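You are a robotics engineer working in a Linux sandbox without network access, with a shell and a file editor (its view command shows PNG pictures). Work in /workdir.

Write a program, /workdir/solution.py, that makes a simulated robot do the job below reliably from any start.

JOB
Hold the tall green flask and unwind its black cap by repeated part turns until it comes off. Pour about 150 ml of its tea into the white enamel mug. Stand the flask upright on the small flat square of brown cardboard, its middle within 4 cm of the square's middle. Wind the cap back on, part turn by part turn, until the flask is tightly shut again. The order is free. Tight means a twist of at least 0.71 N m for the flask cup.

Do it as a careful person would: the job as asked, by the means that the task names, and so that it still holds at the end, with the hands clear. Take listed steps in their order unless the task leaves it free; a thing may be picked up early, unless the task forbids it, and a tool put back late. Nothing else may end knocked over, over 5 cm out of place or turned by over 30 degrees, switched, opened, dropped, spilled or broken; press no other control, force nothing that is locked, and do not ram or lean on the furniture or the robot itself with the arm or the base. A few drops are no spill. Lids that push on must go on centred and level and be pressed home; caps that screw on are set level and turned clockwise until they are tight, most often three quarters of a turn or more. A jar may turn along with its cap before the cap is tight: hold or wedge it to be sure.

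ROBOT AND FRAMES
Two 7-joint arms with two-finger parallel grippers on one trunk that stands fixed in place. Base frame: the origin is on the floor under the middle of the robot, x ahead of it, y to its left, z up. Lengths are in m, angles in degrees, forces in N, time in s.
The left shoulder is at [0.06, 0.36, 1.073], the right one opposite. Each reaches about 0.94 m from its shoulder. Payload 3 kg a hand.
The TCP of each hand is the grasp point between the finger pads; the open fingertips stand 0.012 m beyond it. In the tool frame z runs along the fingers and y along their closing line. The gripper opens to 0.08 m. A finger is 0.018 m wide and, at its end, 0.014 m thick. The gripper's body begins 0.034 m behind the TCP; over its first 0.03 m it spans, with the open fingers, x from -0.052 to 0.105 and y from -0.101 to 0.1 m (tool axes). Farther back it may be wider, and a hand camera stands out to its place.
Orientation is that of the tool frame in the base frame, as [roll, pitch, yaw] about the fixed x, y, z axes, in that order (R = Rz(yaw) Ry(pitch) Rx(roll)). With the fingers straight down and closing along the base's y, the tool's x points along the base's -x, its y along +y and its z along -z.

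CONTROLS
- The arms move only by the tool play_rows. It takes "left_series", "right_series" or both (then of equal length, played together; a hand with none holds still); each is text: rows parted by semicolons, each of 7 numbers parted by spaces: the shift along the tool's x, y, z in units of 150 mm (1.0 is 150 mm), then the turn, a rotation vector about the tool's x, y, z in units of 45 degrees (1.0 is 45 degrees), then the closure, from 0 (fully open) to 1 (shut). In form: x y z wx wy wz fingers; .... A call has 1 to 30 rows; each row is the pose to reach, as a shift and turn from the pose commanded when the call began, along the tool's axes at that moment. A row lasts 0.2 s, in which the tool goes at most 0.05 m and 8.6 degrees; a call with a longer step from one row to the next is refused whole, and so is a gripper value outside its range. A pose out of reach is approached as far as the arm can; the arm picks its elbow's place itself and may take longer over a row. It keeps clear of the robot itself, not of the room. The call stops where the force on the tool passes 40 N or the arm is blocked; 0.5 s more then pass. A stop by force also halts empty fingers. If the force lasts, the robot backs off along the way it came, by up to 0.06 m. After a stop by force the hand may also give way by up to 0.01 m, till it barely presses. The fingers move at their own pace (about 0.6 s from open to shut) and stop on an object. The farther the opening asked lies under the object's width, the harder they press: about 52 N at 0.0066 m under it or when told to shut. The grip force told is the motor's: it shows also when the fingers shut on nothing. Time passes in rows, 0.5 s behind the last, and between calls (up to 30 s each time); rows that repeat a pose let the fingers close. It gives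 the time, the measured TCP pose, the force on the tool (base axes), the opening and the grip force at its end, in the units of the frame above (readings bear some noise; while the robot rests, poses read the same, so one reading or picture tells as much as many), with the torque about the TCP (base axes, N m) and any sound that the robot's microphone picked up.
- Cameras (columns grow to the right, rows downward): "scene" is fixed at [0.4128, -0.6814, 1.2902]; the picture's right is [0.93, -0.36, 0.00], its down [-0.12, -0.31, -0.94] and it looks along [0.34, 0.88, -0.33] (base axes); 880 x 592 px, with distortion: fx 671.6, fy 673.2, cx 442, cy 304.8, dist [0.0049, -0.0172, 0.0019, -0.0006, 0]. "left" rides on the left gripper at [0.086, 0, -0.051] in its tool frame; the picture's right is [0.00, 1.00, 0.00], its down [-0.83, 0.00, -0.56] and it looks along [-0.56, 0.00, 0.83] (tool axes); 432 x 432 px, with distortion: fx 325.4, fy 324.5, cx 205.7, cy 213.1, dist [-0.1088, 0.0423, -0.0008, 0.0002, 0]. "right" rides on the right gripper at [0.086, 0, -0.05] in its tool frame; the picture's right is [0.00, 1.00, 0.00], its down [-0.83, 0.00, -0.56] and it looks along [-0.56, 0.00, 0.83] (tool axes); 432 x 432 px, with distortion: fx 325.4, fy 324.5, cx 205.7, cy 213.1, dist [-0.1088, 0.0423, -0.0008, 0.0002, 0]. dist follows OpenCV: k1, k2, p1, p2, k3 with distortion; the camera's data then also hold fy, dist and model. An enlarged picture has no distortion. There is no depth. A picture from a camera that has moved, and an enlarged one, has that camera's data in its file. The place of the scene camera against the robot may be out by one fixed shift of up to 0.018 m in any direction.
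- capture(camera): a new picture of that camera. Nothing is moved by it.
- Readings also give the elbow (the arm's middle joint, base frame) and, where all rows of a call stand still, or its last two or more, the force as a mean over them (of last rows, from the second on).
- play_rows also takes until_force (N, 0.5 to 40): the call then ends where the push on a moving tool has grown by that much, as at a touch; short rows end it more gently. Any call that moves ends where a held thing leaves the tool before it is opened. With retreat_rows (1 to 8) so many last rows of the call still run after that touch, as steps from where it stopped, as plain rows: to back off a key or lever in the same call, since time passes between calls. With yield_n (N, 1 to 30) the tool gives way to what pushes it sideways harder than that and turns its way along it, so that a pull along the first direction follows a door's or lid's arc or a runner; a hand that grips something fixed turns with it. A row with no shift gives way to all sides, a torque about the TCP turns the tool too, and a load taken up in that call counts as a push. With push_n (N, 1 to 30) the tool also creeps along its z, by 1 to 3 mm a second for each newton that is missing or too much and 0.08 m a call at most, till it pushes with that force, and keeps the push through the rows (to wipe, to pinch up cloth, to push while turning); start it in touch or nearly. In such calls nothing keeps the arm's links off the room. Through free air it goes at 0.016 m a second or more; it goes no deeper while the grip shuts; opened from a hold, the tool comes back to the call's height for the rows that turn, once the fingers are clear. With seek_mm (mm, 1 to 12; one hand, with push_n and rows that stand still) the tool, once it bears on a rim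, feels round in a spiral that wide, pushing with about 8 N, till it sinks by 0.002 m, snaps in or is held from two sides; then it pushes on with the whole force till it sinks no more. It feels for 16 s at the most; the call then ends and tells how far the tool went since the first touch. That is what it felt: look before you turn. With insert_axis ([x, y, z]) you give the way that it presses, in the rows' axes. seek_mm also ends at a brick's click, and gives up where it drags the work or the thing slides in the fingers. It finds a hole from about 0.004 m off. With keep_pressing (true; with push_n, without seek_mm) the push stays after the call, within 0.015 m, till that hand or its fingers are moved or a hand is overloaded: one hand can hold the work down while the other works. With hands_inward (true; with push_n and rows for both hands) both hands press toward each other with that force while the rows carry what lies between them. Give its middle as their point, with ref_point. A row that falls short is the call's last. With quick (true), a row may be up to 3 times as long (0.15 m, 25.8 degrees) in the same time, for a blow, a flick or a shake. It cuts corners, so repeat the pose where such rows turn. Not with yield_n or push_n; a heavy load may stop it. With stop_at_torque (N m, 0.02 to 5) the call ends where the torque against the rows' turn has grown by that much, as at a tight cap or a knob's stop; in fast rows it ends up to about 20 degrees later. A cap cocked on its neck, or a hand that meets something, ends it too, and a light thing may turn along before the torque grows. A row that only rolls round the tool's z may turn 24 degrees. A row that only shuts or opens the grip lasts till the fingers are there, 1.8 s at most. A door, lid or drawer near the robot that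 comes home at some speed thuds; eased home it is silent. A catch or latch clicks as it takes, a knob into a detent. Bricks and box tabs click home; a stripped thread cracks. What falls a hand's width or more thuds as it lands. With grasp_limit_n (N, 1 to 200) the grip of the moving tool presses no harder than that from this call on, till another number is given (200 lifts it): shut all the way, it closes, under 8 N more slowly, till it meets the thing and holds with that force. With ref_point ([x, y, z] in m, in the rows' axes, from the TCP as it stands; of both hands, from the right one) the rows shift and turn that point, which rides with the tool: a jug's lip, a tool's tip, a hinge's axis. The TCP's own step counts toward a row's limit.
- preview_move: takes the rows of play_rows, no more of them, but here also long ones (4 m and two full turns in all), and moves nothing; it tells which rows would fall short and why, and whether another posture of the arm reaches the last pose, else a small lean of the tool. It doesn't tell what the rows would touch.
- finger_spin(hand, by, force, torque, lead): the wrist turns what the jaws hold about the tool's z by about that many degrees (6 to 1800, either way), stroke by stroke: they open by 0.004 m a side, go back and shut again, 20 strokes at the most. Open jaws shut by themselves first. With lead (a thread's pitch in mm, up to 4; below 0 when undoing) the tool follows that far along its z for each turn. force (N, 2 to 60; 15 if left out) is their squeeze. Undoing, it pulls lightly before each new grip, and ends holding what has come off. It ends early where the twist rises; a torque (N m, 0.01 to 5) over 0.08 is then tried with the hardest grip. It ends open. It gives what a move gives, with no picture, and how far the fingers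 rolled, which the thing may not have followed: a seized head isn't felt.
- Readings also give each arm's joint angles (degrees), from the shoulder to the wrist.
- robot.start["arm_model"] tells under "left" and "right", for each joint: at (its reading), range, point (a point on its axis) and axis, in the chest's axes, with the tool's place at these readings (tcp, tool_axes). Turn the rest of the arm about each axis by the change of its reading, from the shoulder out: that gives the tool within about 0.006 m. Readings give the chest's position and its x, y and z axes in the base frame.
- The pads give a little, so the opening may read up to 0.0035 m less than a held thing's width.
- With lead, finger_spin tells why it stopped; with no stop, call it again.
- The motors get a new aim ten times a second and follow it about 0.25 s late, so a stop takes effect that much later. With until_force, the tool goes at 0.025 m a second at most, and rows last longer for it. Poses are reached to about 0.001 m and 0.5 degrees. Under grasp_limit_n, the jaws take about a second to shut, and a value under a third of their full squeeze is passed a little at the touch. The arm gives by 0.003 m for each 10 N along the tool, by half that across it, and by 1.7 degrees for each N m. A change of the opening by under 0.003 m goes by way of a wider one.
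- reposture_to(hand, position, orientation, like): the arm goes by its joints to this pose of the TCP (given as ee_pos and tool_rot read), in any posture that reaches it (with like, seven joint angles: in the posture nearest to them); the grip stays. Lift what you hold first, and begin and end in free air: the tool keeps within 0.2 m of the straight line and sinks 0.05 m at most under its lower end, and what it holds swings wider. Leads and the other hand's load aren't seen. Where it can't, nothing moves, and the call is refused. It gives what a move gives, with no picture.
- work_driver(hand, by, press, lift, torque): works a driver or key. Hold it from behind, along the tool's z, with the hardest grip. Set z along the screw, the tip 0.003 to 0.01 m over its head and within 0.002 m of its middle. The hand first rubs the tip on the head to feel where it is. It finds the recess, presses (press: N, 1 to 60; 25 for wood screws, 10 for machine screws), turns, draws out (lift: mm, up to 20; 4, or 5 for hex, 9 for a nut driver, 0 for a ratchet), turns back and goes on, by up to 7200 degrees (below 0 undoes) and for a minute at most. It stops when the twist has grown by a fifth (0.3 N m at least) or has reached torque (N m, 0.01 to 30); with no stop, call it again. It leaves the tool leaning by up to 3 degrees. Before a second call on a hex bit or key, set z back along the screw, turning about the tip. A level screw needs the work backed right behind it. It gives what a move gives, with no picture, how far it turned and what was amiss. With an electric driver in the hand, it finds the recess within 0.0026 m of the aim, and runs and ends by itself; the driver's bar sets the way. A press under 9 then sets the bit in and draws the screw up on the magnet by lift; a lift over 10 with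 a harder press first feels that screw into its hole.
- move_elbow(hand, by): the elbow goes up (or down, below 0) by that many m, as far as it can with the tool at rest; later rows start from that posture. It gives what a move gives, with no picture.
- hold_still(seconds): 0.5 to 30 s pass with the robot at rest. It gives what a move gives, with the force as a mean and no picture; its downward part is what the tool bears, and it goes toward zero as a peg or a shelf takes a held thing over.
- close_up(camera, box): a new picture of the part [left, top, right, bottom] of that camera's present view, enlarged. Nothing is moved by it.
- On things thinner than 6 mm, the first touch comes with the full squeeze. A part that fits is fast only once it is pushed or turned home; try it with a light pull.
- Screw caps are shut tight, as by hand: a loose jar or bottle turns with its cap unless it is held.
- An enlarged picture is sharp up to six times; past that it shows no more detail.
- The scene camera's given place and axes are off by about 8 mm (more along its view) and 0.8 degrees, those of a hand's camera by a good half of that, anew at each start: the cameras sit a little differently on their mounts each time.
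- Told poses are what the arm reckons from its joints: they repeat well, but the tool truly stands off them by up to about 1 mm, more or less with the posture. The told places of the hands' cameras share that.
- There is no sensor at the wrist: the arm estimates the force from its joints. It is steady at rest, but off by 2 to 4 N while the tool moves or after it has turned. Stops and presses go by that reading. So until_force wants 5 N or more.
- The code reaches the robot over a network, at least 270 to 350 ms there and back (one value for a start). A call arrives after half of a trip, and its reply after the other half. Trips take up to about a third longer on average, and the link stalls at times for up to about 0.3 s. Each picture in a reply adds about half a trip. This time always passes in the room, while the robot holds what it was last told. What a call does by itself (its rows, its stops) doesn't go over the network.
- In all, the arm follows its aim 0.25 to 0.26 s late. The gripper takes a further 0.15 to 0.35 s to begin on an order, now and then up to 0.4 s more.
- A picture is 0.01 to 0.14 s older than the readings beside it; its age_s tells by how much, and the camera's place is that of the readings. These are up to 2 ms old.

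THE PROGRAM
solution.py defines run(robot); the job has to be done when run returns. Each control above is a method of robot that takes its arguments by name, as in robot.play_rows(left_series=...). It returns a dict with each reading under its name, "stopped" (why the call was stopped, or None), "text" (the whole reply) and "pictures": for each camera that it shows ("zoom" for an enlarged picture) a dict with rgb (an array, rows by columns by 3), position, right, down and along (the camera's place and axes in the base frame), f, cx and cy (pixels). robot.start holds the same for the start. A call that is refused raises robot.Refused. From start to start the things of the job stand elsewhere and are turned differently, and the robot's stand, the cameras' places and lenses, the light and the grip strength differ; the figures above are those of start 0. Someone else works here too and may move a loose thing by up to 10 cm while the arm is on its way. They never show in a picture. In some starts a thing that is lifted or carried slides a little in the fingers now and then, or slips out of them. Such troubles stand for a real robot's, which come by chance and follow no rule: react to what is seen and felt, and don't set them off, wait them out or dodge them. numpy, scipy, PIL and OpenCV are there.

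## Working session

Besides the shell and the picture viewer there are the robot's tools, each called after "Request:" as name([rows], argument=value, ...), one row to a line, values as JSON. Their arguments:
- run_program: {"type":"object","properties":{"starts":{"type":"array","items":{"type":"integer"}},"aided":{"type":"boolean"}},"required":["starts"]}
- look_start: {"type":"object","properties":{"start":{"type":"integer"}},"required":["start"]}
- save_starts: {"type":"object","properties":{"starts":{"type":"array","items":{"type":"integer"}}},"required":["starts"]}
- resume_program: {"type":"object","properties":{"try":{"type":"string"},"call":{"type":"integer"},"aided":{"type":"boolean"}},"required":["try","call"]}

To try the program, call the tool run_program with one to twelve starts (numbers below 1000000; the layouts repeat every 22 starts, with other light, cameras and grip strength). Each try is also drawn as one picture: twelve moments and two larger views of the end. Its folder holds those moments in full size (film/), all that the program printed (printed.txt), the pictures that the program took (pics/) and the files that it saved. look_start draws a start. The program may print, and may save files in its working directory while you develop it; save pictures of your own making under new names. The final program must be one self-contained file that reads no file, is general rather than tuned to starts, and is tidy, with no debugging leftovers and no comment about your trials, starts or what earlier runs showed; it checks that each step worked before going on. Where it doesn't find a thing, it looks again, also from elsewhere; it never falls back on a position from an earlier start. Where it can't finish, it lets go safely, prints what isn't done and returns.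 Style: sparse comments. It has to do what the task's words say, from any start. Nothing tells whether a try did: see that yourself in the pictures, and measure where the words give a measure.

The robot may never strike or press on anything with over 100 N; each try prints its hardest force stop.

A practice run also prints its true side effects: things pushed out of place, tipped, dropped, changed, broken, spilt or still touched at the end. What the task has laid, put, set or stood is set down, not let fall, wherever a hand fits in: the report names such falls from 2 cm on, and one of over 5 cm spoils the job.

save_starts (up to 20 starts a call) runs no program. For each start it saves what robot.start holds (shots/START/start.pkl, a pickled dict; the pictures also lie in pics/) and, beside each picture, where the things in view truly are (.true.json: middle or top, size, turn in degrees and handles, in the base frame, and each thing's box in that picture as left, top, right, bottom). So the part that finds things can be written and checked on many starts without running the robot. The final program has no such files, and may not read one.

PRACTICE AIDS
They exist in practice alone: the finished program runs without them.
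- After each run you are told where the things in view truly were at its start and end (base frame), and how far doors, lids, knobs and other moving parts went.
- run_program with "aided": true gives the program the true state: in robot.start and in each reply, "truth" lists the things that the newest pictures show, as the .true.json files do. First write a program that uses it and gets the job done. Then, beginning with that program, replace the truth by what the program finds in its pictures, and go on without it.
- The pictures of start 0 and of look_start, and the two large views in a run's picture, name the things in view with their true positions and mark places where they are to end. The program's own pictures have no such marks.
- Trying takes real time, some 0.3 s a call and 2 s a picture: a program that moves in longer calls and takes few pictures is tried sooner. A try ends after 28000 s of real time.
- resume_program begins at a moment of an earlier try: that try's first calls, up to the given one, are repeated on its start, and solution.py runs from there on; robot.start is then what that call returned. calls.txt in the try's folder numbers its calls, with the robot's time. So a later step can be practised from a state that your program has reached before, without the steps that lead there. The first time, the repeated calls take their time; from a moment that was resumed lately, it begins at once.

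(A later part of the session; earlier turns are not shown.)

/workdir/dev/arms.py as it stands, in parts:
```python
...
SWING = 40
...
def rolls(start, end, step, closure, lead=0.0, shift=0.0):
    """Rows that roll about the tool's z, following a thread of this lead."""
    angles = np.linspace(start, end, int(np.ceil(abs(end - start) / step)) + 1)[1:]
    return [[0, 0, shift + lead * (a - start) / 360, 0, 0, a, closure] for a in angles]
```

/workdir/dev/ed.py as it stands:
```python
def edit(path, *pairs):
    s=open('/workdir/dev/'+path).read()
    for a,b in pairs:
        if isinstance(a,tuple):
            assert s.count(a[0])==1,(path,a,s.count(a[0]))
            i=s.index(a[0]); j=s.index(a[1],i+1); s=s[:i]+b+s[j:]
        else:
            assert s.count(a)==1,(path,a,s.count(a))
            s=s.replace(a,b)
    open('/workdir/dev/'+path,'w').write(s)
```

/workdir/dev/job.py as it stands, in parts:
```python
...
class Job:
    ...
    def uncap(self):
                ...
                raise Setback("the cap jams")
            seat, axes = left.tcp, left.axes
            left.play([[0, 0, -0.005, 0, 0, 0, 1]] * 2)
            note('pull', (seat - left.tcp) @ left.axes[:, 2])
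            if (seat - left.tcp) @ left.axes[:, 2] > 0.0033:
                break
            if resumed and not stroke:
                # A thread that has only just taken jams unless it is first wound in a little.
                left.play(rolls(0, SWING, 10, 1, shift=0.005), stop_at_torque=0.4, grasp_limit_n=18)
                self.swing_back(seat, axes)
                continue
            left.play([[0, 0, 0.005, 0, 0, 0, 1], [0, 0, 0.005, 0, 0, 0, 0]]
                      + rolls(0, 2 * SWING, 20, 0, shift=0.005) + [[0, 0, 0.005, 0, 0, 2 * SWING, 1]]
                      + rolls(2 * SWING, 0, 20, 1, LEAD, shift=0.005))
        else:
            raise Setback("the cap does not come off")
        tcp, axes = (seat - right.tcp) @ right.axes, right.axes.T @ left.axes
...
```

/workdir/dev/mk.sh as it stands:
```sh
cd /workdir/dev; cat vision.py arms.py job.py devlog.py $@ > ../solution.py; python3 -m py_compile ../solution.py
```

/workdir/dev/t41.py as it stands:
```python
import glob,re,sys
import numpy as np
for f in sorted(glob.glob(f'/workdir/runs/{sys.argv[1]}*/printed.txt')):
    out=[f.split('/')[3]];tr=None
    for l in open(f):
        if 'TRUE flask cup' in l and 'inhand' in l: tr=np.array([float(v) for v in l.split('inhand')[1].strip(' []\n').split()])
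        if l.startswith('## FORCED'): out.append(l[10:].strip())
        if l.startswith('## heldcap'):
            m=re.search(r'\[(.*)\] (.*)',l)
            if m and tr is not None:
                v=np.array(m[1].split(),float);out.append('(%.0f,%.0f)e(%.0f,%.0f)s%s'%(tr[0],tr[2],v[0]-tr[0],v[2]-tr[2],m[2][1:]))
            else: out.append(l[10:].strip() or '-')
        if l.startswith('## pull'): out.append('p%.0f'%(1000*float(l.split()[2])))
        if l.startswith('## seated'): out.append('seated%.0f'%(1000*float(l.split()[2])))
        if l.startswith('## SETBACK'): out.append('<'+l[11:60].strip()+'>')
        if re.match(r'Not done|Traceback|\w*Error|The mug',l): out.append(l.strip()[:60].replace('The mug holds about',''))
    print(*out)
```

Request:
run_program(starts=[10,32,8,19,20,810075], aided=true)

```text
start 10: the program ran to its end; ended at 290 s after 176 calls; force stops 0; side effects: none; picture: runs/052_start10/film.png
truly, at the start (base frame, m): vacuum flask middle [0.779, -0.022, 0.926], turned -38.0 degrees; enamel mug middle [0.813, -0.135, 0.841], turned 0.0 degrees; cardboard scrap middle [0.654, -0.049, 0.802], turned -16.0 degrees; flask cup middle [0.779, -0.022, 1.032], turned -38.0 degrees; kitchen scale tare button middle [0.674, 0.325, 0.819], slid to -0.0 (shut 0.0, open 0.002)
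truly, at the end (base frame, m): vacuum flask middle [0.657, -0.051, 0.93], turned -40.0 degrees; enamel mug middle [0.813, -0.135, 0.841], turned 0.0 degrees; cardboard scrap middle [0.655, -0.041, 0.802], turned -16.0 degrees; flask cup middle [0.657, -0.051, 1.036], turned 8.0 degrees; grey tongue panel middle [0.699, -0.24, 0.801], its own corners [[0.77, -0.266, 0.801], [0.77, -0.214, 0.801], [0.641, -0.206, 0.801], [0.641, -0.274, 0.801]], 100% lying open; grey tongue panel middle [0.7, -0.335, 0.801], its own corners [[0.772, -0.354, 0.801], [0.767, -0.302, 0.801], [0.638, -0.308, 0.801], [0.645, -0.375, 0.801]], 100% lying open; grey tongue panel middle [0.7, -0.43, 0.801], its own corners [[0.774, -0.441, 0.801], [0.763, -0.39, 0.801], [0.635, -0.41, 0.801], [0.649, -0.475, 0.801]], 100% lying open; lot card middle [0.86, -0.2, 0.8], turned -90.0 degrees; kitchen scale tare button middle [0.674, 0.325, 0.819], slid to -0.0 (shut 0.0, open 0.002); open plastic bag middle [0.777, 0.167, 0.824]; right top drawer middle [0.785, -0.38, 0.664], slid to 0.0 (shut 0.0, open 0.33); middle top drawer middle [0.784, 0.04, 0.664], slid to 0.0 (shut 0.0, open 0.33)
truly, parts that move: kitchen scale tare button slides from 0 (shut) to 2 (open) mm: -0 at the start, -0 to -0 on the way, -0 at the end; middle top drawer slides from 0 (shut) to 330 (open) mm: 0 at the start, 0 to 0 on the way, 0 at the end; right top drawer slides from 0 (shut) to 330 (open) mm: 0 at the start, 0 to 0 on the way, 0 at the end

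start 32: the program ran to its end; ended at 176 s after 95 calls; force stops 0; side effects: none; picture: runs/052_start32/film.png
truly, at the start (base frame, m): vacuum flask middle [0.779, -0.022, 0.926], turned -38.0 degrees; enamel mug middle [0.813, -0.135, 0.841], turned 0.0 degrees; cardboard scrap middle [0.654, -0.049, 0.802], turned -16.0 degrees; flask cup middle [0.779, -0.022, 1.032], turned -38.0 degrees; kitchen scale tare button middle [0.674, 0.325, 0.819], slid to -0.0 (shut 0.0, open 0.002); open plastic bag middle [0.777, 0.167, 0.824]
truly, at the end (base frame, m): vacuum flask middle [0.656, -0.046, 0.93], turned -41.0 degrees; enamel mug middle [0.813, -0.135, 0.841], turned 0.0 degrees; cardboard scrap middle [0.656, -0.047, 0.802], turned -17.0 degrees; flask cup middle [0.656, -0.046, 1.036], turned 6.0 degrees; grey tongue panel middle [0.699, -0.24, 0.801], its own corners [[0.77, -0.266, 0.801], [0.77, -0.214, 0.801], [0.641, -0.206, 0.801], [0.641, -0.274, 0.801]], 100% lying open; grey tongue panel middle [0.7, -0.335, 0.801], its own corners [[0.772, -0.354, 0.801], [0.767, -0.302, 0.801], [0.638, -0.308, 0.801], [0.645, -0.375, 0.801]], 100% lying open; grey tongue panel middle [0.7, -0.43, 0.801], its own corners [[0.774, -0.441, 0.801], [0.763, -0.39, 0.801], [0.635, -0.41, 0.801], [0.649, -0.475, 0.801]], 100% lying open; lot card middle [0.86, -0.2, 0.8], turned -90.0 degrees; kitchen scale tare button middle [0.674, 0.325, 0.819], slid to -0.0 (shut 0.0, open 0.002); open plastic bag middle [0.777, 0.167, 0.824]; right top drawer middle [0.785, -0.38, 0.664], slid to 0.0 (shut 0.0, open 0.33); middle top drawer middle [0.784, 0.04, 0.664], slid to 0.0 (shut 0.0, open 0.33)
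truly, parts that move: kitchen scale tare button slides from 0 (shut) to 2 (open) mm: -0 at the start, -0 to -0 on the way, -0 at the end; middle top drawer slides from 0 (shut) to 330 (open) mm: 0 at the start, 0 to 0 on the way, 0 at the end; right top drawer slides from 0 (shut) to 330 (open) mm: 0 at the start, 0 to 0 on the way, 0 at the end

start 8: the program ran to its end; ended at 282 s after 168 calls; force stops 0; side effects: none; picture: runs/052_start8/film.png
truly, at the start (base frame, m): vacuum flask middle [0.774, -0.071, 0.926], turned -76.0 degrees; enamel mug middle [0.763, -0.185, 0.841], turned 0.0 degrees; cardboard scrap middle [0.608, -0.143, 0.802], turned 23.0 degrees; flask cup middle [0.774, -0.071, 1.032], turned -76.0 degrees
truly, at the end (base frame, m): vacuum flask middle [0.606, -0.139, 0.93], turned -72.0 degrees; enamel mug middle [0.763, -0.185, 0.841], turned 0.0 degrees; cardboard scrap middle [0.613, -0.143, 0.802], turned 22.0 degrees; flask cup middle [0.606, -0.139, 1.036], turned -31.0 degrees; grey tongue panel middle [0.649, -0.29, 0.801], its own corners [[0.72, -0.316, 0.801], [0.72, -0.264, 0.801], [0.591, -0.256, 0.801], [0.591, -0.324, 0.801]], 100% lying open; grey tongue panel middle [0.65, -0.385, 0.801], its own corners [[0.722, -0.404, 0.801], [0.717, -0.352, 0.801], [0.588, -0.358, 0.801], [0.595, -0.425, 0.801]], 100% lying open; lot card middle [0.81, -0.25, 0.8], turned -90.0 degrees; kitchen scale tare button middle [0.624, 0.275, 0.819], slid to -0.0 (shut 0.0, open 0.002); open plastic bag middle [0.727, 0.117, 0.824]; right top drawer middle [0.735, -0.43, 0.664], slid to 0.0 (shut 0.0, open 0.33); rubber stamp middle [0.93, -0.295, 0.839], turned -90.0 degrees
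truly, parts that move: middle top drawer slides from 0 (shut) to 330 (open) mm: 0 at the start, 0 to 0 on the way, 0 at the end; right top drawer slides from 0 (shut) to 330 (open) mm: 0 at the start, 0 to 0 on the way, 0 at the end; kitchen scale tare button slides from 0 (shut) to 2 (open) mm: -0 at the start, -0 to -0 on the way, -0 at the end

start 19: the program ran to its end; ended at 261 s after 148 calls; force stops 0; side effects: none; picture: runs/052_start19/film.png
truly, at the start (base frame, m): vacuum flask middle [0.608, -0.135, 0.926], turned -72.0 degrees; enamel mug middle [0.763, -0.135, 0.841], turned 0.0 degrees; cardboard scrap middle [0.695, 0.013, 0.802], turned -166.0 degrees; flask cup middle [0.608, -0.135, 1.032], turned -72.0 degrees
truly, at the end (base frame, m): vacuum flask middle [0.691, 0.011, 0.93], turned -65.0 degrees; enamel mug middle [0.763, -0.135, 0.841], turned 0.0 degrees; cardboard scrap middle [0.694, 0.016, 0.802], turned -166.0 degrees; flask cup middle [0.691, 0.011, 1.036], turned -18.0 degrees; grey tongue panel middle [0.649, -0.24, 0.801], its own corners [[0.72, -0.266, 0.801], [0.72, -0.214, 0.801], [0.591, -0.206, 0.801], [0.591, -0.274, 0.801]], 100% lying open; lot card middle [0.81, -0.2, 0.8], turned -90.0 degrees; grey tongue panel middle [0.65, -0.335, 0.801], its own corners [[0.722, -0.354, 0.801], [0.717, -0.302, 0.801], [0.588, -0.308, 0.801], [0.595, -0.375, 0.801]], 100% lying open; kitchen scale tare button middle [0.624, 0.325, 0.819], slid to -0.0 (shut 0.0, open 0.002); open plastic bag middle [0.727, 0.167, 0.823]; grey tongue panel middle [0.65, -0.43, 0.801], its own corners [[0.724, -0.441, 0.801], [0.713, -0.39, 0.801], [0.585, -0.41, 0.801], [0.599, -0.475, 0.801]], 100% lying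 open; rubber stamp middle [0.93, -0.245, 0.839], turned -90.0 degrees; middle top drawer middle [0.734, 0.04, 0.664], slid to 0.0 (shut 0.0, open 0.33); kitchen scale middle [0.71, 0.38, 0.809], turned -90.0 degrees; ink pad middle [0.91, -0.36, 0.808], turned 0.0 degrees; right top drawer middle [0.735, -0.38, 0.664], slid to 0.0 (shut 0.0, open 0.33)
truly, parts that move: right top drawer slides from 0 (shut) to 330 (open) mm: 0 at the start, 0 to 0 on the way, 0 at the end; middle top drawer slides from 0 (shut) to 330 (open) mm: 0 at the start, 0 to 0 on the way, 0 at the end; kitchen scale tare button slides from 0 (shut) to 2 (open) mm: -0 at the start, -0 to -0 on the way, -0 at the end

start 20: the program ran to its end; ended at 326 s after 192 calls; force stops 0; side effects: none; picture: runs/052_start20/film.png
truly, at the start (base frame, m): vacuum flask middle [0.574, -0.466, 0.926], turned -151.0 degrees; enamel mug middle [0.515, -0.564, 0.841], turned -45.0 degrees; cardboard scrap middle [0.45, -0.411, 0.802], turned 144.0 degrees; flask cup middle [0.574, -0.466, 1.032], turned -151.0 degrees; grey tongue panel middle [0.36, -0.558, 0.801], its own corners [[0.392, -0.626, 0.801], [0.429, -0.59, 0.801], [0.343, -0.493, 0.801], [0.295, -0.54, 0.801]], 100% lying open
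truly, at the end (base frame, m): vacuum flask middle [0.451, -0.409, 0.93], turned -126.0 degrees; enamel mug middle [0.515, -0.564, 0.841], turned -45.0 degrees; cardboard scrap middle [0.455, -0.413, 0.802], turned 144.0 degrees; flask cup middle [0.451, -0.409, 1.036], turned -75.0 degrees; grey tongue panel middle [0.36, -0.558, 0.801], its own corners [[0.392, -0.626, 0.801], [0.429, -0.59, 0.801], [0.343, -0.493, 0.801], [0.295, -0.54, 0.801]], 100% lying open; grey tongue panel middle [0.293, -0.625, 0.801], its own corners [[0.332, -0.69, 0.801], [0.364, -0.649, 0.801], [0.269, -0.562, 0.801], [0.227, -0.614, 0.801]], 100% lying open; lot card middle [0.502, -0.643, 0.8], turned -135.0 degrees; grey tongue panel middle [0.226, -0.693, 0.801], its own corners [[0.271, -0.753, 0.801], [0.299, -0.709, 0.801], [0.195, -0.633, 0.801], [0.159, -0.689, 0.801]], 100% lying open; rubber stamp middle [0.555, -0.76, 0.839], turned -135.0 degrees; ink pad middle [0.46, -0.827, 0.808], turned -45.0 degrees; right top drawer middle [0.322, -0.718, 0.664], slid to 0.0 (shut 0.0, open 0.33); middle top drawer middle [0.618, -0.42, 0.664], slid to 0.0 (shut 0.0, open 0.33); open plastic bag middle [0.703, -0.325, 0.824]
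truly, parts that move: middle top drawer slides from 0 (shut) to 330 (open) mm: 0 at the start, 0 to 0 on the way, 0 at the end; kitchen scale tare button slides from 0 (shut) to 2 (open) mm: -0 at the start, -0 to -0 on the way, -0 at the end; right top drawer slides from 0 (shut) to 330 (open) mm: 0 at the start, 0 to 0 on the way, 0 at the end

start 810075: the program ran to its end; ended at 178 s after 103 calls; force stops 0; side effects: none; picture: runs/052_start810075/film.png
truly, at the start (base frame, m): vacuum flask middle [0.812, 0.014, 0.926], turned 161.0 degrees; enamel mug middle [0.813, -0.135, 0.841], turned 0.0 degrees; cardboard scrap middle [0.652, -0.106, 0.802], turned -2.0 degrees; flask cup middle [0.812, 0.014, 1.032], turned 161.0 degrees; kitchen scale tare button middle [0.674, 0.325, 0.819], slid to -0.0 (shut 0.0, open 0.002)
truly, at the end (base frame, m): vacuum flask middle [0.651, -0.104, 0.93], turned 161.0 degrees; enamel mug middle [0.813, -0.135, 0.841], turned 0.0 degrees; cardboard scrap middle [0.659, -0.107, 0.802], turned -3.0 degrees; flask cup middle [0.651, -0.104, 1.036], turned -152.0 degrees; grey tongue panel middle [0.699, -0.24, 0.801], its own corners [[0.77, -0.266, 0.801], [0.77, -0.214, 0.801], [0.641, -0.206, 0.801], [0.641, -0.274, 0.801]], 100% lying open; grey tongue panel middle [0.7, -0.335, 0.801], its own corners [[0.772, -0.354, 0.801], [0.767, -0.302, 0.801], [0.638, -0.308, 0.801], [0.645, -0.375, 0.801]], 100% lying open; lot card middle [0.86, -0.2, 0.8], turned -90.0 degrees; kitchen scale tare button middle [0.674, 0.325, 0.819], slid to -0.0 (shut 0.0, open 0.002); open plastic bag middle [0.777, 0.167, 0.824]; right top drawer middle [0.785, -0.38, 0.664], slid to 0.0 (shut 0.0,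 open 0.33); rubber stamp middle [0.98, -0.245, 0.839], turned -90.0 degrees
truly, parts that move: kitchen scale tare button slides from 0 (shut) to 2 (open) mm: -0 at the start, -0 to -0 on the way, -0 at the end; middle top drawer slides from 0 (shut) to 330 (open) mm: 0 at the start, 0 to 0 on the way, 0 at the end; right top drawer slides from 0 (shut) to 330 (open) mm: 0 at the start, 0 to 0 on the way, 0 at the end
```

```bash
cd /workdir; python3 dev/t41.py 052
```

```text
052_start10 1 0.008 0.0273 p2 p2 p2 p2 p4 (8,35)e(-0,-1)s.8 seated1 catch <uncap the cap slid in the fingers> p0 <uncap row 1 steps farther than a row can; nothing> p0 <uncap row 1 steps farther than a row can; nothing> p1 <uncap row 1 steps farther than a row can; nothing> p1 <uncap row 1 steps farther than a row can; nothing> Not done: the tea is not poured.
052_start19 1 0.0 0.0255 p2 p2 p2 p2 p6 (0,33)e(0,0)s.91 seated1 catch <uncap the cap slid in the fingers> p1 <uncap row 1 steps farther than a row can; nothing> p2 <uncap row 1 steps farther than a row can; nothing> p2 <uncap row 1 steps farther than a row can; nothing> p2 <uncap row 1 steps farther than a row can; nothing> Not done: the tea is not poured.
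052_start20 2 0.0 0.0254 <uncap the flask slid in the fingers> p2 p2 p1 p1 p5 (0,33)e(-0,-1)s.91 (-0,32)e(0,-0)s.69 seated1 catch <uncap the cap slid in the fingers> p2 <uncap row 1 steps farther than a row can; nothing> p2 <uncap row 1 steps farther than a row can; nothing> p2 <uncap row 1 steps farther than a row can; nothing> p1 <uncap row 1 steps farther than a row can; nothing> Not done: the tea is not poured.
052_start32 3 0.0 0.0328 p1 p2 p2 p1 p5 (2,39)e(0,0)s.87 (1,40)e(0,0)s.89 (1,39)e(2,-1)s.87 (1,40)e(0,0)s.87 seated1
052_start8 2 0.0 0.0294 p2 p2 p2 p2 p5 (1,37)e(3,-2)s.93 (1,39)e(2,1)s.7 seated-2 catch <uncap the cap slid in the fingers> p2 <uncap row 1 steps farther than a row can; nothing> p2 <uncap row 1 steps farther than a row can; nothing> p2 <uncap row 1 steps farther than a row can; nothing> p2 <uncap row 1 steps farther than a row can; nothing> Not done: the tea is not poured.
052_start810075 3 0.0 0.0311 p2 p2 p2 p2 p4 (1,40)e(2,-0)s.93 (1,40)e(2,-1)s.74 (1,39)e(3,-1)s.81 (0,40)e(2,-0)s.85 seated43 <seat_cap the cap slipped out>
```

```bash
cd /workdir/dev; python3 - <<'E'
from ed import edit
edit('job.py',('rolls(0, SWING, 10, 1, shift=0.005)','rolls(0, SWING, 8, 1, shift=0.005)'))
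E
sh mk.sh x7.py; cd ..; grep -E "^[0-9]+ .* L t|TRUE flask cup|STOPPED|## (seated|STEP|SETB)" runs/052_start810075/printed.txt | sed -E 's/ q\[.*//; s/ T\[[^]]*\]//; s/play_ro //; s/      TRUE (flask|vacuum)/ /' | cut -c1-120 | grep -B7 -A8 "SETBACK"
```

```text
  cup [0.636, -0.094, 1.123] -159.0 3 inhand [ 1.   0.8 39. ]
59  L t98.1 [0.6329,-0.0924,1.1631] [177.5,2.5,98.0] F[0.3,-1.4,-0.2] gap 0.0661 52
  cup [0.635, -0.093, 1.124] -160.0 4 inhand [ 0.8  0.3 39.2]
60 {'until_force': 8} L t101.2 [0.6354,-0.0946,1.1251] [177.6,2.5,98.0] F[0.6,0.3,-1.0] gap 0.0000 39
      STOPPED stopped in row 12 (left hand): the held thing left the tool; the commanded pose is now the measured one
  cup [0.638, -0.095, 1.042] -159.0 4 inhand [ 2.9 -1.  83.1]
## seated 0.0431
## SETBACK seat_cap the cap slipped out
61  L t102.8 [0.6354,-0.0937,1.1247] [177.7,2.5,98.0] F[1.3,0.9,0.1] gap 0.0802 0
62  L t103.9 [0.6314,-0.0913,1.1607] [177.6,2.6,98.0] F[0.1,-0.1,-0.4] gap 0.0802 0
63 repostu  L t106.6 [0.5009,0.1705,1.1883] [-179.9,0.0,-179.8] F[0.4,0.0,-0.9] gap 0.0802 0
## STEP fetch_cap [0.8122 0.0146 0.8   ] [ 0.8008 -0.1342  0.8793] [ 0.65  -0.106  0.804]
## STEP tighten [0.8122 0.0146 0.8   ] [ 0.8008 -0.1342  0.8793] [ 0.65  -0.106  0.804]
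  cup [0.65, -0.105, 1.044] -159.0 0 
      STOPPED stopped in row 6 (right hand): the force on the tool changed by as much as was asked; the commanded pose n
  cup [0.65, -0.105, 1.04] -159.0 0 
```

Request:
run_program(starts=[10,8,20], aided=true)

```text
start 10: the program ran to its end; ended at 253 s after 140 calls; force stops 0; side effects: none; picture: runs/053_start10/film.png
truly, at the start (base frame, m): vacuum flask middle [0.779, -0.022, 0.926], turned -38.0 degrees; enamel mug middle [0.813, -0.135, 0.841], turned 0.0 degrees; cardboard scrap middle [0.654, -0.049, 0.802], turned -16.0 degrees; flask cup middle [0.779, -0.022, 1.032], turned -38.0 degrees; kitchen scale tare button middle [0.674, 0.325, 0.819], slid to -0.0 (shut 0.0, open 0.002)
truly, at the end (base frame, m): vacuum flask middle [0.657, -0.05, 0.93], turned -41.0 degrees; enamel mug middle [0.813, -0.135, 0.841], turned 0.0 degrees; cardboard scrap middle [0.655, -0.04, 0.802], turned -17.0 degrees; flask cup middle [0.657, -0.05, 1.036], turned 29.0 degrees; grey tongue panel middle [0.699, -0.24, 0.801], its own corners [[0.77, -0.266, 0.801], [0.77, -0.214, 0.801], [0.641, -0.206, 0.801], [0.641, -0.274, 0.801]], 100% lying open; grey tongue panel middle [0.7, -0.335, 0.801], its own corners [[0.772, -0.354, 0.801], [0.767, -0.302, 0.801], [0.638, -0.308, 0.801], [0.645, -0.375, 0.801]], 100% lying open; grey tongue panel middle [0.7, -0.43, 0.801], its own corners [[0.774, -0.441, 0.801], [0.763, -0.39, 0.801], [0.635, -0.41, 0.801], [0.649, -0.475, 0.801]], 100% lying open; lot card middle [0.86, -0.2, 0.8], turned -90.0 degrees; kitchen scale tare button middle [0.674, 0.325, 0.819], slid to -0.0 (shut 0.0, open 0.002); open plastic bag middle [0.777, 0.167, 0.824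]; right top drawer middle [0.785, -0.38, 0.664], slid to 0.0 (shut 0.0, open 0.33); middle top drawer middle [0.784, 0.04, 0.664], slid to 0.0 (shut 0.0, open 0.33)
truly, parts that move: kitchen scale tare button slides from 0 (shut) to 2 (open) mm: -0 at the start, -0 to -0 on the way, -0 at the end; middle top drawer slides from 0 (shut) to 330 (open) mm: 0 at the start, 0 to 0 on the way, 0 at the end; right top drawer slides from 0 (shut) to 330 (open) mm: 0 at the start, 0 to 0 on the way, 0 at the end

start 8: the program ran to its end; ended at 238 s after 134 calls; force stops 0; side effects: none; picture: runs/053_start8/film.png
truly, at the start (base frame, m): vacuum flask middle [0.774, -0.071, 0.926], turned -76.0 degrees; enamel mug middle [0.763, -0.185, 0.841], turned 0.0 degrees; cardboard scrap middle [0.608, -0.143, 0.802], turned 23.0 degrees; flask cup middle [0.774, -0.071, 1.032], turned -76.0 degrees
truly, at the end (base frame, m): vacuum flask middle [0.604, -0.141, 0.93], turned -72.0 degrees; enamel mug middle [0.763, -0.185, 0.841], turned 0.0 degrees; cardboard scrap middle [0.61, -0.141, 0.802], turned 23.0 degrees; flask cup middle [0.604, -0.141, 1.036], turned 12.0 degrees; grey tongue panel middle [0.649, -0.29, 0.801], its own corners [[0.72, -0.316, 0.801], [0.72, -0.264, 0.801], [0.591, -0.256, 0.801], [0.591, -0.324, 0.801]], 100% lying open; grey tongue panel middle [0.65, -0.385, 0.801], its own corners [[0.722, -0.404, 0.801], [0.717, -0.352, 0.801], [0.588, -0.358, 0.801], [0.595, -0.425, 0.801]], 100% lying open; lot card middle [0.81, -0.25, 0.8], turned -90.0 degrees; kitchen scale tare button middle [0.624, 0.275, 0.819], slid to -0.0 (shut 0.0, open 0.002); open plastic bag middle [0.727, 0.117, 0.824]; right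 top drawer middle [0.735, -0.43, 0.664], slid to 0.0 (shut 0.0, open 0.33); rubber stamp middle [0.93, -0.295, 0.839], turned -90.0 degrees
truly, parts that move: middle top drawer slides from 0 (shut) to 330 (open) mm: 0 at the start, 0 to 0 on the way, 0 at the end; right top drawer slides from 0 (shut) to 330 (open) mm: 0 at the start, 0 to 0 on the way, 0 at the end; kitchen scale tare button slides from 0 (shut) to 2 (open) mm: -0 at the start, -0 to -0 on the way, -0 at the end

start 20: the program ran to its end; ended at 239 s after 131 calls; force stops 0; side effects: none; picture: runs/053_start20/film.png
truly, at the start (base frame, m): vacuum flask middle [0.574, -0.466, 0.926], turned -151.0 degrees; enamel mug middle [0.515, -0.564, 0.841], turned -45.0 degrees; cardboard scrap middle [0.45, -0.411, 0.802], turned 144.0 degrees; flask cup middle [0.574, -0.466, 1.032], turned -151.0 degrees; grey tongue panel middle [0.36, -0.558, 0.801], its own corners [[0.392, -0.626, 0.801], [0.429, -0.59, 0.801], [0.343, -0.493, 0.801], [0.295, -0.54, 0.801]], 100% lying open
truly, at the end (base frame, m): vacuum flask middle [0.449, -0.41, 0.93], turned -126.0 degrees; enamel mug middle [0.515, -0.564, 0.841], turned -45.0 degrees; cardboard scrap middle [0.451, -0.412, 0.802], turned 144.0 degrees; flask cup middle [0.449, -0.41, 1.036], turned -46.0 degrees; grey tongue panel middle [0.36, -0.558, 0.801], its own corners [[0.392, -0.626, 0.801], [0.429, -0.59, 0.801], [0.343, -0.493, 0.801], [0.295, -0.54, 0.801]], 100% lying open; grey tongue panel middle [0.293, -0.625, 0.801], its own corners [[0.332, -0.69, 0.801], [0.364, -0.649, 0.801], [0.269, -0.562, 0.801], [0.227, -0.614, 0.801]], 100% lying open; lot card middle [0.502, -0.643, 0.8], turned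 -135.0 degrees; grey tongue panel middle [0.226, -0.693, 0.801], its own corners [[0.271, -0.753, 0.801], [0.299, -0.709, 0.801], [0.195, -0.633, 0.801], [0.159, -0.689, 0.801]], 100% lying open; rubber stamp middle [0.555, -0.76, 0.839], turned -135.0 degrees; ink pad middle [0.46, -0.827, 0.808], turned -45.0 degrees; right top drawer middle [0.322, -0.718, 0.664], slid to 0.0 (shut 0.0, open 0.33); open plastic bag middle [0.703, -0.325, 0.824]; middle top drawer middle [0.618, -0.42, 0.664], slid to 0.0 (shut 0.0, open 0.33)
truly, parts that move: middle top drawer slides from 0 (shut) to 330 (open) mm: 0 at the start, 0 to 0 on the way, 0 at the end; kitchen scale tare button slides from 0 (shut) to 2 (open) mm: -0 at the start, -0 to -0 on the way, -0 at the end; right top drawer slides from 0 (shut) to 330 (open) mm: 0 at the start, 0 to 0 on the way, 0 at the end
```

```bash
cd /workdir; python3 dev/t41.py 053
```

```text
053_start10 1 0.008 0.0273 p2 p2 p1 p2 p5 (8,35)e(0,-1)s.87 seated1 catch <uncap the cap slid in the fingers> p0 p0 p5 (-2,-1)e(1,2)s.3 (-2,-1)e(0,-1)s.61 (-3,-1)e(-1,1)s.52 (-2,-1)e(1,-3)s.63 seated56 seated6
053_start20 2 0.0 0.0254 p2 p2 p1 p1 p5 (0,32)e(0,-1)s.89 (1,33)e(-0,-1)s.74 seated7 catch <uncap the cap slid in the fingers> p2 p2 p5 (-0,6)e(0,0)s.57 (0,6)e(-0,-0)s.65 (-0,6)e(0,-0)s.7 (-0,6)e(0,-0)s.69 seated-1
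053_start8 2 0.0 0.0294 p2 p2 p2 p2 p4 (1,38)e(2,-0)s.93 (1,38)e(1,1)s.7 seated-2 catch <uncap the cap slid in the fingers> p2 p2 p4 (1,7)e(3,-3)s.59 (1,8)e(1,1)s.67 (-0,9)e(2,-2)s.7 (1,7)e(1,0)s.7 seated-0
```

```bash
cd /workdir; grep -E "^[0-9]+ .* L t|TRUE flask cup|TRUE vacuum|STOPPED|## (seat|STEP|SETB|pull|held |rest)" runs/053_start10/printed.txt | sed -E 's/ q\[[^]]*\]//; s/play_ro //; s/      TRUE (flask|vacuum)/ /; s/\{[^}]*\}//' | cut -c1-150 | grep -A42 "SETBACK"
```

```text
## SETBACK uncap the cap slid in the fingers
60  L t105.3 [0.6471,-0.0482,1.16] [179.9,-0.4,97.3] F[0.7,-0.2,-0.6] T[-0.02,0.15,0.23] gap 0.0800 0 | R F[0.1,0.5,-3.9] T[0.09,0.04,0.05] 0.0729
  cup [0.656, -0.053, 1.04] 3.0 0 
61  L t106.3 [0.6472,-0.0479,1.1604] [179.9,-0.4,97.3] F[1.1,0.4,0.6] T[-0.21,0.19,0.1] gap 0.0800 0 | R F[0.0,1.1,-4.3] T[0.04,0.04,-0.01] 0.0729
  cup [0.656, -0.052, 1.04] 3.0 0 
62 repostu  L t109.4 [0.5919,0.249,1.2368] [-179.9,0.2,179.7] F[-0.8,2.1,-0.4] T[0.44,-0.16,-0.1] gap 0.0800 0 | R F[-1.5,0.6,-3.3] T[0.04,0.08,-0.19]
## STEP uncap [ 0.7784 -0.0213  0.8   ] [ 0.804 -0.14   0.879] [ 0.656 -0.052  0.804]
  cup [0.656, -0.053, 1.04] 3.0 0 
## held [40.  -1.5  6. ] 0.0 0.11
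      STOPPED stopped in row 4 (right hand): the force on the tool changed by as much as was asked; the commanded pose now lies on the row's line, as 
  flask [0.655, -0.052, 0.93] -35.0 1 inhand [-17.4   0.    4.6]
  cup [0.654, -0.052, 1.04] 3.0 1 
## held [32.  -1.5  6. ] 0.0 0.05
## held [34.  0.  6.] 0.0 0.05
  flask [0.654, -0.052, 0.93] -35.0 1 inhand [-17.2  -0.8   4.3]
  cup [0.653, -0.052, 1.04] 3.0 1 
## rest 0.0038
## held [30.  -1.5  6. ] 0.0 0.05
76  L t129.1 [0.655,-0.0493,1.1232] [-180.0,-0.1,102.0] F[0.3,0.8,-0.2] T[-0.23,0.37,0.16] gap 0.0800 0 | R F[-0.6,-0.3,7.4] T[0.04,0.34,-0.11] 0.0731
  flask [0.654, -0.052, 0.93] -35.0 0 inhand [-17.4  -0.3   4. ]
  cup [0.653, -0.051, 1.039] 3.0 0 
77  L t130.4 [0.6557,-0.0514,1.0838] [-180.0,-0.1,102.0] F[0.6,1.6,-0.2] T[-0.28,0.21,0.15] gap 0.0800 0 | R F[-1.1,0.2,8.1] T[-0.05,0.33,-0.1] 0.0729
  cup [0.654, -0.051, 1.039] 3.0 0 
78  L t133.8 [0.6555,-0.0512,1.0384] [179.9,0.0,102.0] F[-1.5,-2.0,4.0] T[0.23,-0.05,-0.04] gap 0.0800 0 | R F[-0.7,1.2,6.6] T[-0.1,0.26,0.0] 0.0729
79  L t135.8 [0.6547,-0.0517,1.0385] [179.9,0.0,101.9] F[-2.7,-1.5,5.5] T[0.42,-0.1,-0.03] gap 0.0720 53 | R F[1.3,0.7,6.1] T[-0.13,0.33,0.02] 0.0729
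  flask [0.655, -0.052, 0.93] -35.0 0 inhand [-17.   -0.    4.5]
  cup [0.655, -0.052, 1.039] 3.0 0 inhand [-0.4  0.2 -0.5]
80  L t137.0 [0.6551,-0.0516,1.0387] [179.9,0.0,101.9] F[-3.1,-1.9,-4.3] T[0.22,-0.18,0.13] gap 0.0720 53 | R F[2.1,0.9,6.7] T[-0.05,0.33,0.08] 0.0729
  cup [0.655, -0.052, 1.04] 3.0 0 inhand [-0.4 -0.2 -1.3]
## pull 0.0002
81  L t138.8 [0.6547,-0.0513,1.0381] [179.5,0.0,62.2] F[-1.8,0.1,-1.9] T[-0.27,0.28,-0.09] gap 0.0725 18 | R F[2.1,0.7,5.3] T[0.03,0.27,-0.05] 0.0729
  cup [0.655, -0.051, 1.039] -37.0 0 inhand [ 0.4  0.1 -0.9]
82  L t142.1 [0.655,-0.0515,1.038] [-180.0,0.3,101.8] F[-4.1,1.2,0.4] T[-0.17,-0.16,-0.07] gap 0.0714 53 | R F[1.6,0.6,5.0] T[0.16,0.18,-0.15] 0.0729
  cup [0.655, -0.052, 1.039] -26.0 0 inhand [-0.5 -0.1 -1. ]
83  L t143.3 [0.6555,-0.0513,1.0381] [-180.0,0.3,101.8] F[-3.7,0.7,-7.9] T[-0.29,-0.02,-0.04] gap 0.0714 53 | R F[1.3,0.9,5.3] T[0.12,0.2,-0.18] 0.072
## pull 0.0001
84  L t147.5 [0.6553,-0.0512,1.0383] [-179.9,0.1,101.9] F[-4.2,1.7,-2.0] T[0.01,-0.1,-0.2] gap 0.0718 53 | R F[0.3,0.6,6.6] T[0.12,0.34,-0.28] 0.0729
  flask [0.655, -0.053, 0.93] -35.0 0 inhand [-16.7  -0.3   4.1]
  cup [0.656, -0.053, 1.039] 27.0 0 inhand [-1.9  0.3 -0.7]
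85  L t148.8 [0.6557,-0.0513,1.0432] [-179.9,0.1,101.6] F[-3.5,1.7,-3.8] T[0.07,0.13,-0.08] gap 0.0718 53 | R F[0.3,0.4,6.7] T[-0.02,0.25,-0.2] 0.0729
  cup [0.656, -0.053, 1.044] 27.0 0 inhand [-1.7 -0.  -0.8]
## pull 0.0049
86  L t152.6 [0.6547,-0.0514,1.1191] [-180.0,0.1,101.5] F[0.8,0.6,-1.2] T[-0.12,-0.04,-0.25] gap 0.0716 53 | R F[-1.1,-0.1,6.5] T[-0.04,0.1,-0.21] 0.0
```

```bash
cd /workdir; ls dev | head -100; cat dev/mk.sh; cat dev/fin.py; python3 dev/fin.py; wc solution.py
```

```text
arms.py
arms_v1.py
bak047
base.py
br.sh
cal.pkl
capset.py
cards.pkl
cp.sh
cq.sh
devlog.py
e1.py
e2.py
e3.py
e4.py
e5.py
e6.py
ed.py
expl.py
fin.py
final_047.py
hc.py
heldcaps.pkl
job.py
job_v1.py
kin.py
ld.py
mk.sh
mont.py
old_heldcap.py
pr.sh
sl.py
sm.sh
t10.py
t11.py
t12.py
t13.py
t14.py
t15.py
t16.py
t17.py
t18.py
t19.py
t2.py
t20.py
t21.py
t22.py
t23.py
t24.py
t25.py
t26.py
t27.py
t28.py
t29.py
t3.py
t30.py
t31.py
t32.py
t33.py
t34.py
t35.py
t36.py
t37.py
t38.py
t39.py
t4.py
t40.py
t41.py
t5.py
t6.py
t7.py
t8.py
t9.py
t_det.py
t_feat.py
t_fing.py
v0.py
vision.py
vision_v1.py
x1.py
x2.py
x3.py
x4.py
x5.py
x6.py
x7.py
x8.py
cd /workdir/dev; cat vision.py arms.py job.py devlog.py $@ > ../solution.py; python3 -m py_compile ../solution.py
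import re
s=''.join(open('/workdir/dev/'+f).read() for f in ('vision.py','arms.py','job.py'))
s='\n'.join(l for l in s.split('\n') if not re.match(r'\s*(note\(|DEBUG)',l))
s=re.sub(r'\n{4,}','\n\n\n',s)
assert 'DEBUG' not in s and 'note(' not in s
open('/workdir/solution.py','w').write(s.rstrip()+'\n')
compile(s,'solution.py','exec')
print(len(s.split('\n')), max(map(len,s.split('\n'))))
1258 119
 1257  7083 58138 solution.py
```

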